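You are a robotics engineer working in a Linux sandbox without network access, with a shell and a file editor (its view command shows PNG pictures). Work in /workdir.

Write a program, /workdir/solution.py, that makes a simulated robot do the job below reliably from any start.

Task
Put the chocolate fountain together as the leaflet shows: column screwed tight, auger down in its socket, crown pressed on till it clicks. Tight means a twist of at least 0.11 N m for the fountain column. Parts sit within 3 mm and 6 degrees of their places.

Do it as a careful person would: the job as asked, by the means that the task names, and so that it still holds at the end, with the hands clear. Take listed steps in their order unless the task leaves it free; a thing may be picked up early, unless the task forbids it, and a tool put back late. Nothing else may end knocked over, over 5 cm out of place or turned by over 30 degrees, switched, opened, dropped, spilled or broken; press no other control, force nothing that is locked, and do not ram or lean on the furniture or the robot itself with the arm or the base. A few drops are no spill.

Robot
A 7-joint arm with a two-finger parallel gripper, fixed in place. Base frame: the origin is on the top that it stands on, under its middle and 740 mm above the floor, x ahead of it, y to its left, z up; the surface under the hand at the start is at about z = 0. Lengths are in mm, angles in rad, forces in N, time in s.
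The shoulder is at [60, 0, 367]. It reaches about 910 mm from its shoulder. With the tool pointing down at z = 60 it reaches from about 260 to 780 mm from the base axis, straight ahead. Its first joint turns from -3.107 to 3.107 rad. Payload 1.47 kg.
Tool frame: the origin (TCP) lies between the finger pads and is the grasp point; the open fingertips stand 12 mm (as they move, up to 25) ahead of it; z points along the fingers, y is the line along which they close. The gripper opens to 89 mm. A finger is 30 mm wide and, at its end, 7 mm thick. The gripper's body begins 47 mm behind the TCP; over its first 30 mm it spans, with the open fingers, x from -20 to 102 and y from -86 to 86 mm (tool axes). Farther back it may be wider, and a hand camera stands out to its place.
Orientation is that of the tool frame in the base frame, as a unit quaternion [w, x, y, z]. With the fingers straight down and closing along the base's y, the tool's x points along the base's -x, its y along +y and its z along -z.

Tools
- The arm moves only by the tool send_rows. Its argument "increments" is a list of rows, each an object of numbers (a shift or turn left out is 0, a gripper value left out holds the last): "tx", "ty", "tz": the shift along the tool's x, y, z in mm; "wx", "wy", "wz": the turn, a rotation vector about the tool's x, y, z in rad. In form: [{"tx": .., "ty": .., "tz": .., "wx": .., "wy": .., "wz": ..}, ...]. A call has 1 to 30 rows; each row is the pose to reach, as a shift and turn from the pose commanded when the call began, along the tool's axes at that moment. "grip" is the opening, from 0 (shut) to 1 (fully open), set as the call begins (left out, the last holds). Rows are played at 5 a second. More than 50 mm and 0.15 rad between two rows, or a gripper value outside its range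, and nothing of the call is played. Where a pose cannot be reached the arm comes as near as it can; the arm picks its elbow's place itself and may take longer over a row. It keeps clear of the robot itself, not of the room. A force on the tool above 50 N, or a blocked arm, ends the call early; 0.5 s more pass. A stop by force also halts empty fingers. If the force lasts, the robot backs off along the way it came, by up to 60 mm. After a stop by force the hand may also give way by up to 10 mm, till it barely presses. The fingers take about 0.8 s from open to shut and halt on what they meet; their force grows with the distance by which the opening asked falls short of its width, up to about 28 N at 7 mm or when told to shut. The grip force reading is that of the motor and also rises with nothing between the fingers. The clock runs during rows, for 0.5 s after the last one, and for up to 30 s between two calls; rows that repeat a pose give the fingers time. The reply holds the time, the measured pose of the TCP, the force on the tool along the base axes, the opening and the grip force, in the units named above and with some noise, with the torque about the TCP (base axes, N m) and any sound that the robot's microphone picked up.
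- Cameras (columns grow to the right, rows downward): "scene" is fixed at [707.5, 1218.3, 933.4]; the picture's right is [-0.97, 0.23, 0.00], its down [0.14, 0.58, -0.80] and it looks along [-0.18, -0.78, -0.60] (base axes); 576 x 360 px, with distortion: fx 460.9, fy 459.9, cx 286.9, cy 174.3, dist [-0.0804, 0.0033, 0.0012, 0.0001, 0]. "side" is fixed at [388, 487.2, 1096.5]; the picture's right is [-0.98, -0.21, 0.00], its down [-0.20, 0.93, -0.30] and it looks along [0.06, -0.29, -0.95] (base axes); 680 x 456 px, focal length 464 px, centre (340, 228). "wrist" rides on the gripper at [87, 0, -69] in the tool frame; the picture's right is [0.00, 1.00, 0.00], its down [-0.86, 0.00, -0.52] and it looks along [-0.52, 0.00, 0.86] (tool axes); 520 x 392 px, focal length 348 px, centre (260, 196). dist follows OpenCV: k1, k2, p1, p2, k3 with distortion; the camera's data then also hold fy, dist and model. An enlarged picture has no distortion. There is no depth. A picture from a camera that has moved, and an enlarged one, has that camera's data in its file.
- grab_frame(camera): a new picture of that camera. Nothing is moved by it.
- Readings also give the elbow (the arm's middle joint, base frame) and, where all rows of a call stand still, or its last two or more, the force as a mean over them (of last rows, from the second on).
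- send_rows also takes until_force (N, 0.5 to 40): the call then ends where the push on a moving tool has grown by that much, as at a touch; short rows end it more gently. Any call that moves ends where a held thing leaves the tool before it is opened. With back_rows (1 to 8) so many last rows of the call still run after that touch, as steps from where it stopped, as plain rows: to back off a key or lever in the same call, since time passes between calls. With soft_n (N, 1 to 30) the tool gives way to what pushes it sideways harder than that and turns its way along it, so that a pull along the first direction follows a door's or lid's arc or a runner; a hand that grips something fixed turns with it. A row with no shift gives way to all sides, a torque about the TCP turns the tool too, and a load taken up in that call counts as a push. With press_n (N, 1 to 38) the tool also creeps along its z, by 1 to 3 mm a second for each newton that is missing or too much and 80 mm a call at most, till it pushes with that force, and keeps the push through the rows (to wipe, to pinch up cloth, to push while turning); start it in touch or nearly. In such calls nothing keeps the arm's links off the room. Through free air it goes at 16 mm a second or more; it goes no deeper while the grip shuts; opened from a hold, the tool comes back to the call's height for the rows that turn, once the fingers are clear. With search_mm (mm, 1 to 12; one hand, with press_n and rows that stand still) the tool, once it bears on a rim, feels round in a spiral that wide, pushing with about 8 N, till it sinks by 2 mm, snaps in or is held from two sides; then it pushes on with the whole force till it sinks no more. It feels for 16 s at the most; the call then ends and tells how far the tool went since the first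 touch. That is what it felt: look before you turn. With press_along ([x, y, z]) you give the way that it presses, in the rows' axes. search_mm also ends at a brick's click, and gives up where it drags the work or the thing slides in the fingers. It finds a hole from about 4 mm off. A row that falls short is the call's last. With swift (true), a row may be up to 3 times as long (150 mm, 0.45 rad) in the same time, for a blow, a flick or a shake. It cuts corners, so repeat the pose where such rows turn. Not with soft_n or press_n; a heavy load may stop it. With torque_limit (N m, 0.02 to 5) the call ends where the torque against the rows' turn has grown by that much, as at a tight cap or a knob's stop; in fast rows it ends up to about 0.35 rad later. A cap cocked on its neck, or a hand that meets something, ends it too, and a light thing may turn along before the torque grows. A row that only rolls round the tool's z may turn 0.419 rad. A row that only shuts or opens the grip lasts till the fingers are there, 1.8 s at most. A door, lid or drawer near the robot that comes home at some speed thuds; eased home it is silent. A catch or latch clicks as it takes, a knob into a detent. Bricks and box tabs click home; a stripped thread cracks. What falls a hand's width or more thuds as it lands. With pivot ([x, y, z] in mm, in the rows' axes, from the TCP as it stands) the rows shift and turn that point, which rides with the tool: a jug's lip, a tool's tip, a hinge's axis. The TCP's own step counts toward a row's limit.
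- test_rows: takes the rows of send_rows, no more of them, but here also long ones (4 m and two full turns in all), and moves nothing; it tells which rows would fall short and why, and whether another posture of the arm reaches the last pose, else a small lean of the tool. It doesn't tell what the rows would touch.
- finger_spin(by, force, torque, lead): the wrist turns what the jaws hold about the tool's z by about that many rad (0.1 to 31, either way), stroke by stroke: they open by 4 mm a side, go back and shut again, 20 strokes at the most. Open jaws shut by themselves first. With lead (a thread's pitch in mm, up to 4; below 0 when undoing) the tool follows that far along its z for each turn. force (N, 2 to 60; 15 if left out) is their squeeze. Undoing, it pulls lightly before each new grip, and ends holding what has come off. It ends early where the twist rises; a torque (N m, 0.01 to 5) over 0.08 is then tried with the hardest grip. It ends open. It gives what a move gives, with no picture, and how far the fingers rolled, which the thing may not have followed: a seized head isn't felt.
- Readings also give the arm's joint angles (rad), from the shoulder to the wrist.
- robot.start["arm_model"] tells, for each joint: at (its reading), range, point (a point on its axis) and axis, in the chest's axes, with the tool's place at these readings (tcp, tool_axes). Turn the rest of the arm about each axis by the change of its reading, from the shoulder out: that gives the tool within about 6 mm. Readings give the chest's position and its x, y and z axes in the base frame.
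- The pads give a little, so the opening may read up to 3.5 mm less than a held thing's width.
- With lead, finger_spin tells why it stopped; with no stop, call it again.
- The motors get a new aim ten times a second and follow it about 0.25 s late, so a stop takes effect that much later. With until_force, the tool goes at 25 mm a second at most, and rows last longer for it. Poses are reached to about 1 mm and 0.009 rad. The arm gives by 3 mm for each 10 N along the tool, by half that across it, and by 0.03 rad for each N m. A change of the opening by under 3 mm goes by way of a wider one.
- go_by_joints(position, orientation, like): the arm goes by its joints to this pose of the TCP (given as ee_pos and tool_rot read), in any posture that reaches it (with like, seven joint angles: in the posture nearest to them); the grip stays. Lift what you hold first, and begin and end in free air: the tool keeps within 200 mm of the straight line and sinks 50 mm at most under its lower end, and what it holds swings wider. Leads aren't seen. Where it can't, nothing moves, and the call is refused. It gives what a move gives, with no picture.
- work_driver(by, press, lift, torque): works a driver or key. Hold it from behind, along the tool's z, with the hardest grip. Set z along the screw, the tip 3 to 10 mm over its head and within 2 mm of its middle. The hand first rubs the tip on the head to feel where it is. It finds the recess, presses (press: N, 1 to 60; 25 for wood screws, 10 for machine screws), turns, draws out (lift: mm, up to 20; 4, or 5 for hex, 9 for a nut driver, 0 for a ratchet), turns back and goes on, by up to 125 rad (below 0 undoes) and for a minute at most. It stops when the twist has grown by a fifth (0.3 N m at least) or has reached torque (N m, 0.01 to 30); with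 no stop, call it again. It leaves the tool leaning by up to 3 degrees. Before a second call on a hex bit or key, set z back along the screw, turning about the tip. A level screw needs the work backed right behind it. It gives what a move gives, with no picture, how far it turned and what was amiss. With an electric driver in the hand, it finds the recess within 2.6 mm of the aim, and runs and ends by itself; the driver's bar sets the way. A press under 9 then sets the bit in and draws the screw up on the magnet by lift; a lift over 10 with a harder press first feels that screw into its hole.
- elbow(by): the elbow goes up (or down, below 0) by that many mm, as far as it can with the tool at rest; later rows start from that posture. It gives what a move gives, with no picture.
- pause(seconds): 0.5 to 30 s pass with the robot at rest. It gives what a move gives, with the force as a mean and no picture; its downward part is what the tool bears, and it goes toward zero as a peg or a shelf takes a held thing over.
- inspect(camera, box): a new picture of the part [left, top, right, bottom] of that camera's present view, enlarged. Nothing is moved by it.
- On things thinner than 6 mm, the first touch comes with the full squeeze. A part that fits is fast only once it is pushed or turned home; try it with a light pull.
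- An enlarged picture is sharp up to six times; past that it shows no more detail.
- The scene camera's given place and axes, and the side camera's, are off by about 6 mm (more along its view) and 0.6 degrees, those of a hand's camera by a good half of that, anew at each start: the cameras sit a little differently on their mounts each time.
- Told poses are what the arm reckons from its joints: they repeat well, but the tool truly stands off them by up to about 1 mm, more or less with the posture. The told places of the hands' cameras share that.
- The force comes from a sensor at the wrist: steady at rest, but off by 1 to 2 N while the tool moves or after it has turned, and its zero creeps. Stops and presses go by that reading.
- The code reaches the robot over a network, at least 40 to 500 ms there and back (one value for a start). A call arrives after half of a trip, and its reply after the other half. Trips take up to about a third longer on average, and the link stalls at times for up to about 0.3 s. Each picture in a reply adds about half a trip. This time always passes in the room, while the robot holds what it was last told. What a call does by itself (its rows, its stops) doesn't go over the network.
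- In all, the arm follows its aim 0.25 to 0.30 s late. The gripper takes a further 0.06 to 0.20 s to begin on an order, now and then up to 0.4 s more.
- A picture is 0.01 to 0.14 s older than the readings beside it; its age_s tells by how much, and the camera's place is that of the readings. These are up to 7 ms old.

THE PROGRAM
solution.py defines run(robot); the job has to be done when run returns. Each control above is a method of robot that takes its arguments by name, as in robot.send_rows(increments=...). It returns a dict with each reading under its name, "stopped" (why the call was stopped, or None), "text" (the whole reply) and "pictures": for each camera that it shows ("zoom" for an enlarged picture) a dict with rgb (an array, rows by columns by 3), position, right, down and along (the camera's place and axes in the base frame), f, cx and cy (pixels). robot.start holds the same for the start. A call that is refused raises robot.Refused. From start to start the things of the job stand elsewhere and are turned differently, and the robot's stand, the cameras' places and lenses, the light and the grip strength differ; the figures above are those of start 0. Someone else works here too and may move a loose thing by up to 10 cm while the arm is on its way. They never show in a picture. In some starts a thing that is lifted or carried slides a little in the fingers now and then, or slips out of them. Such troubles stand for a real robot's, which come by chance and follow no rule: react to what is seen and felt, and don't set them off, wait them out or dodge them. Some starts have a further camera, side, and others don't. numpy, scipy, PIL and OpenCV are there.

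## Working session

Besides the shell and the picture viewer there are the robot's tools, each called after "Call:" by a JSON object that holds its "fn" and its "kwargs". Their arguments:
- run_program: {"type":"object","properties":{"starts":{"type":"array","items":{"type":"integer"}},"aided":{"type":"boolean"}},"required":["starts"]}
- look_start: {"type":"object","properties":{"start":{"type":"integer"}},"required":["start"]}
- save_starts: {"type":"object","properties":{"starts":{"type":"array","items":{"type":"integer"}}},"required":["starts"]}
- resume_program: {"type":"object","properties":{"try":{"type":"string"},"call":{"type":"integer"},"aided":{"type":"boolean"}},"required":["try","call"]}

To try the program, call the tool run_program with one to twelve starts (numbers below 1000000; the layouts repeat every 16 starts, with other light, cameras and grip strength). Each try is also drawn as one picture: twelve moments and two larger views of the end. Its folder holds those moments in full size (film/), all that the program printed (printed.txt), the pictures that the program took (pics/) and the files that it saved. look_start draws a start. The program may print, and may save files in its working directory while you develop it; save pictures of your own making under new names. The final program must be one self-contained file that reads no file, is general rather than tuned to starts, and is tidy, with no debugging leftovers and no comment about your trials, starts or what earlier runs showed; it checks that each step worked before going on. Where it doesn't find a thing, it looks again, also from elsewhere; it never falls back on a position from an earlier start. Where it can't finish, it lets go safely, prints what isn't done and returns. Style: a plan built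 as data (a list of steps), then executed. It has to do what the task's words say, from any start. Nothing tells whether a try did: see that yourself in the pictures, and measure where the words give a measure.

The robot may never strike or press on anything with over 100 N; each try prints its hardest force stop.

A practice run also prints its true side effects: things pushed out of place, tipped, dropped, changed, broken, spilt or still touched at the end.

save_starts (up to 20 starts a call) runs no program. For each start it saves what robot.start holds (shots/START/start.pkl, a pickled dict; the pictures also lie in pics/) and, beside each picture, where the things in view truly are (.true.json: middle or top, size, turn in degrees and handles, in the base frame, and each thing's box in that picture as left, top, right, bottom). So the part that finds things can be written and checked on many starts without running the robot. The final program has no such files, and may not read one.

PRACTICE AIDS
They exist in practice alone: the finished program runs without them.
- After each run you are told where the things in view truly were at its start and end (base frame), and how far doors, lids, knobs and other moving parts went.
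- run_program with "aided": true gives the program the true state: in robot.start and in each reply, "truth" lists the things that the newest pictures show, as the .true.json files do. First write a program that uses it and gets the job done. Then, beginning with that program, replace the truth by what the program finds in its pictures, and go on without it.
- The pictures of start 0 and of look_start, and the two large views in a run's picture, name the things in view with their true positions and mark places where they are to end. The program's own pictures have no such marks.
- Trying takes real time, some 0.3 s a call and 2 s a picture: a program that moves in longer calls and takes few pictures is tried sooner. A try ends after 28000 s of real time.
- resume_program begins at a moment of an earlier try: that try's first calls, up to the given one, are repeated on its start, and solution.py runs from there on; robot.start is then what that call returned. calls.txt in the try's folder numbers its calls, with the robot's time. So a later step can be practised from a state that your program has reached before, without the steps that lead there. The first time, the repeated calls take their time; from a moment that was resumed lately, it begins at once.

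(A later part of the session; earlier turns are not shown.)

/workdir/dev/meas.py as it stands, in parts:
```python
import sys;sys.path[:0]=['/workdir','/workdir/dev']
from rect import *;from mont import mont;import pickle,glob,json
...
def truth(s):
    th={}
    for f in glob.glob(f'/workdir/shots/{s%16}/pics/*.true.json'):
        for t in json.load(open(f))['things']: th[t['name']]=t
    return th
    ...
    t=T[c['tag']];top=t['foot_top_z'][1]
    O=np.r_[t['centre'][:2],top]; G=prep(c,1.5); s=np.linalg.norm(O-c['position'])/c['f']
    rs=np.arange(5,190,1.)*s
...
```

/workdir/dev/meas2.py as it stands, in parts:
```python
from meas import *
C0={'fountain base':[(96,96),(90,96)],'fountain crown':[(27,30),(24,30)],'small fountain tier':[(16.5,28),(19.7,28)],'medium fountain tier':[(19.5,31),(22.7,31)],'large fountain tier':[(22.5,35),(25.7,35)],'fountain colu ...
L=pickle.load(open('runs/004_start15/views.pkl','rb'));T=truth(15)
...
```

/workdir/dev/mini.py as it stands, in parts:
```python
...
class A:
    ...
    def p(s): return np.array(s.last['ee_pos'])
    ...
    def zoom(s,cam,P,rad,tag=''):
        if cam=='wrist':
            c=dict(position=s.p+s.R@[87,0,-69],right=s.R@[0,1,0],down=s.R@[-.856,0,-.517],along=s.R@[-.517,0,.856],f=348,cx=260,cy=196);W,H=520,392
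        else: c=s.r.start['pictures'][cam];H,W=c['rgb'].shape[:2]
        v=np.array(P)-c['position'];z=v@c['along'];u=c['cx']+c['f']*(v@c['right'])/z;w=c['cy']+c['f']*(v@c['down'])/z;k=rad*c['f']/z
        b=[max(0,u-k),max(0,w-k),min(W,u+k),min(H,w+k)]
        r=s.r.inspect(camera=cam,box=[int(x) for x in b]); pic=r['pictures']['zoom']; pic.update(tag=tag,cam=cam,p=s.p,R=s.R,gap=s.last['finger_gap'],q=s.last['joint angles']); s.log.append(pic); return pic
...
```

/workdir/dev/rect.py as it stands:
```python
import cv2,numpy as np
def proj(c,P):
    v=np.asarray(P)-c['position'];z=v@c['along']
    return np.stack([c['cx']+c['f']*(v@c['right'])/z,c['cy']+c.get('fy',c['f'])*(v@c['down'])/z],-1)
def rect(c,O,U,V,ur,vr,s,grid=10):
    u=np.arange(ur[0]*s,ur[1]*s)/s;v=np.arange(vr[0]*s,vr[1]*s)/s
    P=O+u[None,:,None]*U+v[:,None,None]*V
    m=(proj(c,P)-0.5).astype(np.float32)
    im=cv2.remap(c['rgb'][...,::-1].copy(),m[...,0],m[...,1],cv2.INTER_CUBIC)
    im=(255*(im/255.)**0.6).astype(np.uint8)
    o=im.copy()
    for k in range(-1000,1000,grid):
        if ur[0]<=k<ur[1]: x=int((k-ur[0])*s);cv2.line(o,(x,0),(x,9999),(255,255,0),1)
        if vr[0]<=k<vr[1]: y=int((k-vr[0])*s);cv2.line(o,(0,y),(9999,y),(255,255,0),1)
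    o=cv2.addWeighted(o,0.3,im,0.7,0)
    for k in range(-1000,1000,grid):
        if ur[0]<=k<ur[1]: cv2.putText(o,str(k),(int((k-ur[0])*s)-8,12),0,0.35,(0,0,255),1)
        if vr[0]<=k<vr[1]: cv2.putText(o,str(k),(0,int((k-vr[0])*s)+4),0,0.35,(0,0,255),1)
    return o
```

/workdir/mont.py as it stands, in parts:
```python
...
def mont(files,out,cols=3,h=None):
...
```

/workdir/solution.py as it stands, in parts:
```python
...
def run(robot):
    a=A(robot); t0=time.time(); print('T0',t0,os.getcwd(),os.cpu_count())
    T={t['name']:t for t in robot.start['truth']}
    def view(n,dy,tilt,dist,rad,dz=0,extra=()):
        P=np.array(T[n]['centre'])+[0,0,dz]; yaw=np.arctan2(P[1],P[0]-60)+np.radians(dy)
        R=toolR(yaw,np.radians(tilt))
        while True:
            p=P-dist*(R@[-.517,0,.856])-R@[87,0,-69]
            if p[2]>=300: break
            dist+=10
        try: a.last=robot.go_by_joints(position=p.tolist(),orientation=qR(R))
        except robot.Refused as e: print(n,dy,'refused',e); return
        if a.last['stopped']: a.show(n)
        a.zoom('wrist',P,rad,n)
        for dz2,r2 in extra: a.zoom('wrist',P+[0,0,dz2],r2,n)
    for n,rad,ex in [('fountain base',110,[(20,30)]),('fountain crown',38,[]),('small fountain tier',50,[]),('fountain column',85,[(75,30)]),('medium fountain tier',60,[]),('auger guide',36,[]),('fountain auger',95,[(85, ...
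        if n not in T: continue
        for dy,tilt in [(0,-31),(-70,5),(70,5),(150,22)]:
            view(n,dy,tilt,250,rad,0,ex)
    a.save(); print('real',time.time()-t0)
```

View /workdir/v/a.png

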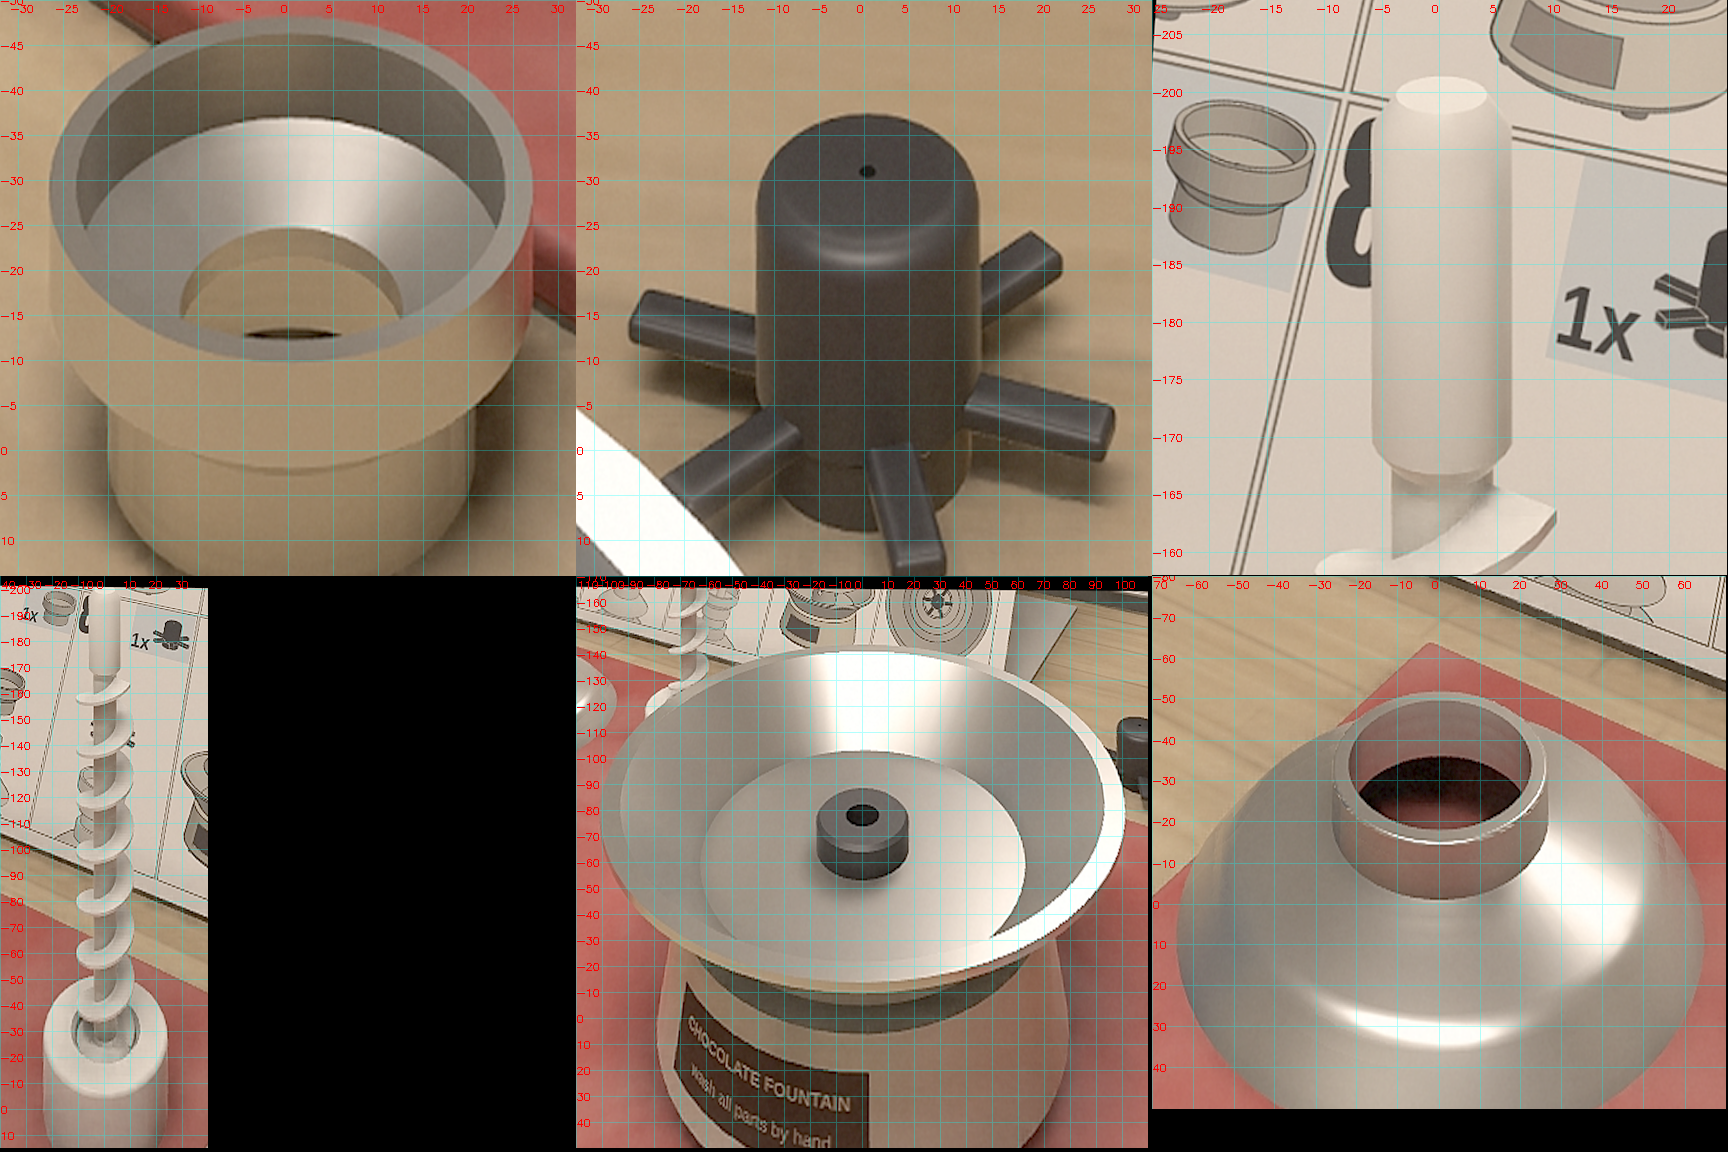

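View /workdir/v/b.png

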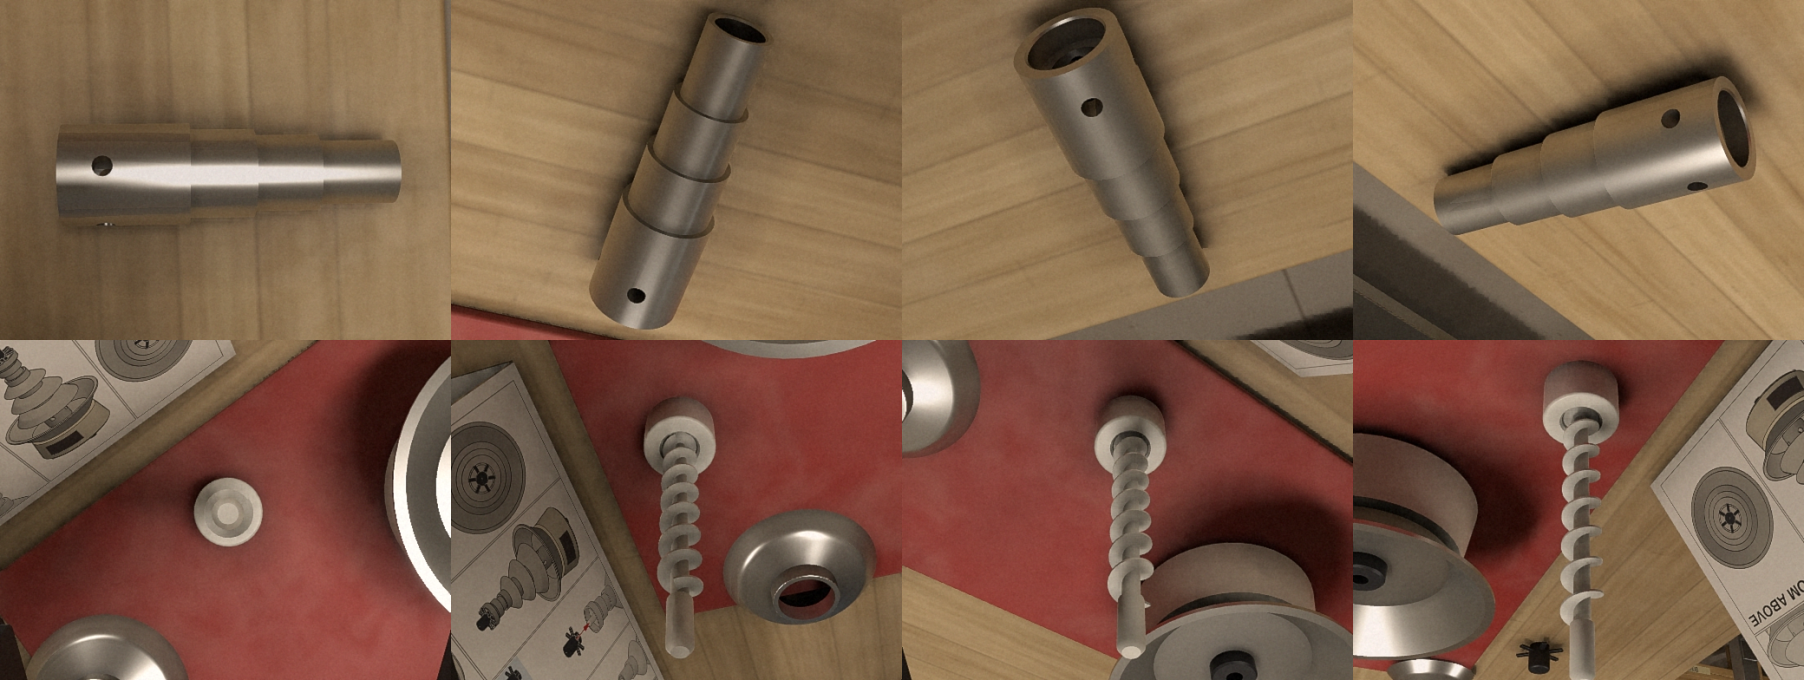

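```bash
cd /workdir; cat > /tmp/a.py <<'E'
import sys;sys.path[:0]=['/workdir/dev']
from meas import *
def board(s):
    T=truth(s)
    if 'red work board' in T: t=T['red work board'];return np.r_[t['centre'][:2],0],Rot.from_euler('z',t['yaw'],degrees=True).as_matrix()
    t=T['fountain auger'];R=Rot.from_euler('z',t['yaw'],degrees=True).as_matrix();return np.r_[t['centre'][:2],0]-R@[-165,75,0],R
S=[pickle.load(open(f'shots/{s}/start.pkl','rb')) for s in range(16)]
def ray(c,u,v): return c['along']+c['right']*(u-c['cx'])/c['f']+c['down']*(v-c['cy'])/c['f']
A=[];b=[]
for s,pts in {2:[(359,455),(610,1)],5:[(294,455),(678,180)],6:[(373,455),(612,184)],9:[(0,282),(541,455)],10:[(259,83),(48,348)],15:[(122,1),(280,455)]}.items():
    c=S[s]['pictures']['side'];O,R=board(s);p=R.T@(c['position']-O)
    for u,v in pts:
        d=R.T@ray(c,u,v);n=np.array([d[2],-d[1]]);n/=np.linalg.norm(n);A.append(n);b.append(n@p[1:])
x=np.linalg.lstsq(np.array(A),b,rcond=None)[0];print('shelf edge',x,(np.array(A)@x-b).round())
for s in range(16):
    O,R=board(s);print(s,'robot',(R.T@-O).round()[:2],{n.replace('fountain','').replace('tier','').strip()[-5:]:(R.T@(np.array(t['centre'])-O)).round()[:2].astype(int).tolist() for n,t in truth(s).items() if 'board' not in n})
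o=[]
for s,cam in [(3,'side'),(7,'side'),(8,'side'),(12,'side'),(13,'side'),(0,'side'),(10,'scene'),(5,'scene')]:
    O,R=board(s);o.append(rect(S[s]['pictures'][cam],O,R[:,0],-R[:,1],(-800,700),(-600,600),.31,100))
for s in (0,10,4,6):
    o.append(rect(S[s]['pictures']['side'],np.array([0,0,100.]),np.array([1.,0,0]),np.array([0,-1.,0]),(-300,325),(-250,250),.744,50))
mont(o,'v/a.png',4)
E
python3 /tmp/a.py
```

```text
shelf edge [189.22360584 564.5363239 ] [ -6.   9.  20.  -4.  15.  -7.   1. -14. -18.   6.  -5.   2.]
0 robot [ 400. -255.] {'base': [1, -25], 'auger': [-165, 76], 'large': [-346, -77], 'edium': [33, 144], 'small': [192, -153], 'guide': [304, -6], 'olumn': [262, 76], 'crown': [-150, -157]}
1 robot [ 419. -260.] {'base': [7, -62], 'auger': [-166, 74], 'large': [-255, -30], 'edium': [294, 22], 'small': [182, -130], 'guide': [162, 57], 'olumn': [13, 123], 'crown': [-278, 92]}
2 robot [-450. -305.] {'base': [0, -25], 'auger': [-165, 74], 'large': [-322, 15], 'edium': [336, 100], 'small': [183, 9], 'guide': [226, 198], 'olumn': [194, -288], 'crown': [-288, -148]}
3 robot [ 450. -255.] {'base': [0, -25], 'auger': [-165, 75], 'large': [-315, 41], 'edium': [383, 59], 'small': [206, 83], 'guide': [83, -204], 'olumn': [71, 283], 'crown': [-174, -118]}
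4 robot [ 400. -255.] {'base': [0, -25], 'auger': [-165, 75], 'large': [-304, -71], 'edium': [198, 84], 'small': [341, 94], 'guide': [231, -16], 'olumn': [-54, 119], 'crown': [161, -110]}
5 robot [-350. -305.] {'base': [0, -25], 'auger': [-165, 75], 'large': [-272, 73], 'edium': [291, 166], 'small': [322, -8], 'guide': [44, 189], 'olumn': [179, 133], 'crown': [-36, -177], 'aflet': [-320, 273]}
6 robot [ 480. -270.] {'base': [49, -48], 'auger': [-165, 75], 'large': [-324, -108], 'edium': [180, 178], 'small': [22, 147], 'guide': [227, -40], 'olumn': [205, -279], 'crown': [-165, -173]}
7 robot [ 395. -309.] {'base': [0, -25], 'auger': [-165, 74], 'large': [-331, 22], 'edium': [290, 149], 'small': [89, -250], 'guide': [338, -11], 'olumn': [-63, 288], 'crown': [-89, -167]}
8 robot [ 500. -255.] {'base': [3, -52], 'auger': [-165, 75], 'large': [-360, -88], 'edium': [339, 73], 'small': [198, -165], 'guide': [173, -18], 'olumn': [22, 123], 'crown': [-151, -27]}
9 robot [ 450. -205.] {'base': [0, -25], 'auger': [-165, 75], 'large': [-282, 65], 'edium': [382, 57], 'small': [169, -139], 'guide': [171, 32], 'olumn': [161, 121], 'crown': [-149, -179]}
10 robot [ 500. -305.] {'base': [0, -25], 'auger': [-165, 75], 'large': [-309, -71], 'edium': [11, 173], 'small': [170, -69], 'guide': [230, 103], 'olumn': [376, 26], 'crown': [39, -177]}
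11 robot [ 443. -299.] {'base': [0, -24], 'auger': [-164, 76], 'large': [-286, 17], 'edium': [318, 150], 'small': [165, -174], 'guide': [285, -75], 'olumn': [179, 16], 'crown': [-230, -120]}
12 robot [ 400. -305.] {'base': [39, -119], 'auger': [-165, 75], 'large': [-317, -18], 'edium': [325, 74], 'small': [208, -65], 'guide': [226, -222], 'olumn': [-108, -74], 'crown': [-77, 117]}
13 robot [ 487. -212.] {'base': [44, -130], 'auger': [-165, 75], 'large': [-290, -133], 'edium': [264, 132], 'small': [216, -69], 'guide': [215, -242], 'olumn': [150, 43], 'crown': [56, 110]}
14 robot [ 500. -255.] {'base': [0, -25], 'auger': [-165, 75], 'large': [-301, -22], 'edium': [306, 55], 'small': [170, -70], 'guide': [285, -75], 'olumn': [158, 19], 'crown': [-149, -157]}
15 robot [ 500. -305.] {'base': [0, -25], 'auger': [-165, 75], 'large': [-288, 56], 'edium': [303, 131], 'small': [193, -62], 'guide': [59, 188], 'olumn': [170, 35], 'crown': [-8, -174]}
```

View /workdir/v/a.png

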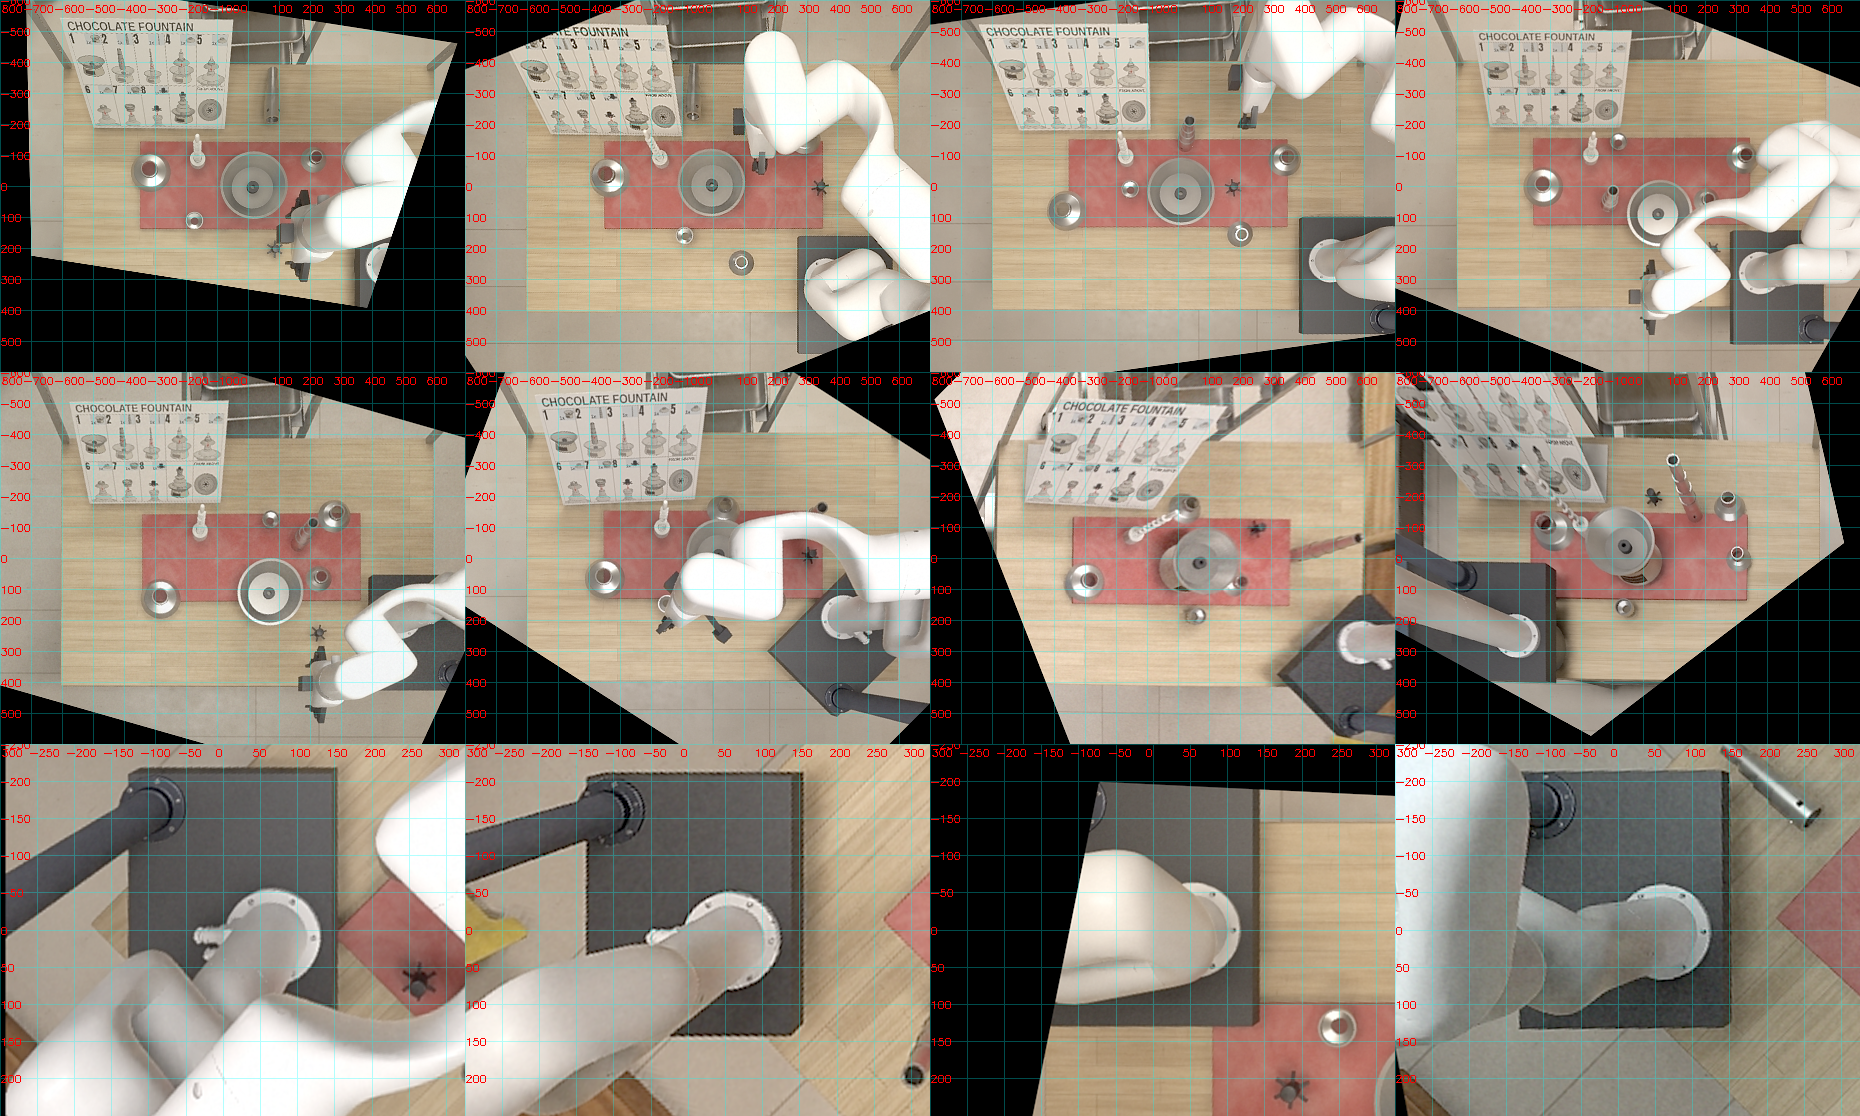

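```bash
cd /workdir; cat > /tmp/a.py <<'E'
import sys;sys.path[:0]=['/workdir/dev']
from meas import *
np.set_printoptions(suppress=True,linewidth=150)
for f in ('runs/004_start15/views.pkl','runs/004_start2/views.pkl'):
    L=pickle.load(open(f,'rb'))
    A=np.array([np.r_[c['R'].T@(c['position']-c['p']),c['R'].T@c['along'],c['R'].T@c['right']] for c in L]);print(A.mean(0).round(4),A.std(0).round(4))
    print([ (c['f'],c['cx'],c['cy']) for c in L[:4]])
for s in range(16):
    d=pickle.load(open(f'shots/{s}/start.pkl','rb'));c=d['pictures']['wrist'];q=d['tool_rot'];R=Rot.from_quat(q[1:]+q[:1]).as_matrix()
    print((R.T@(c['position']-d['ee_pos'])).round(1),end='')
print(d['arm_model'])
mont(['runs/003_start15/pics/000_wrist.png','runs/003_start15/pics/010_wrist.png','runs/003_start15/pics/017_wrist.png'],'v/a.png',3)
E
python3 /tmp/a.py
```

```text
[ 86.7262   0.1519 -69.298   -0.5169  -0.001    0.8561  -0.0011   1.       0.0005] [0.6032 0.5391 0.2407 0.0016 0.0012 0.001  0.0013 0.     0.0013]
[(622.7, 262.7, 195.1), (2130.9, 269.2, 196.0), (675.1, 260.0, 196.0), (2392.6, 260.0, 116.9)]
[ 86.6907  -0.101  -69.6239  -0.517    0.0001   0.856    0.0006   1.       0.0003] [0.6687 0.6221 0.2719 0.0012 0.0012 0.0007 0.001  0.     0.0011]
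[(619.9, 260.9, 197.8), (2130.9, 266.1, 202.1), (675.1, 260.0, 197.9), (2392.6, 260.0, 123.8)]
[ 85.5   0.2 -69.5][ 87.7   0.5 -69.5][ 86.6   0.6 -69.8][ 87.2  -0.7 -69.7][ 87.3   0.2 -69.6][ 87.1   0.3 -69.3][ 86.    0.5 -69.4][ 86.4  -0.9 -69.7][ 85.6   0.4 -69.5][ 86.8  -1.2 -69.6][ 85.8   0.3 -69.5][ 85.8   0.6 -69.3][ 86.7  -1.5 -69.2][ 86.9  -0.5 -69.6][ 85.8   0.2 -69.3][ 86.3  -0.6 -69.5]{'at': [-0.77074, 0.03316, 0.27995, 2.07834, -0.01082, 1.03114, 2.65657], 'range': [[-3.05433, 3.05433], [-2.02458, 2.05949], [-3.05433, 3.05433], [-0.05236, 3.15905], [-3.05433, 3.05433], [-1.65806, 3.10669], [-3.05433, 3.05433]], 'point': [[60.0, 0.0, 0.0], [60.0, 0.0, 0.0], [67.0, -6.8, 292.9], [113.2, -31.5, 291.2], [408.0, -187.9, 181.8], [408.0, -187.9, 181.8], [475.2, -223.4, 84.8]], 'axis': [[0.0, 0.0, 1.0], [0.6967, 0.7173, 0.0], [0.0238, -0.0231, 0.9995], [0.4715, 0.8818, 0.0092], [0.7589, -0.4004, -0.5136], [0.4666, 0.8845, -0.0001], [0.0002, -0.0003, -1.0]], 'slides': [False, False, False, False, False, False, False], 'tcp': [475.3, -223.5, -65.0], 'tool_axes': [[-1.0, 0.0004, -0.0002], [0.0004, 1.0, -0.0003], [0.0002, -0.0003, -1.0]]}
```

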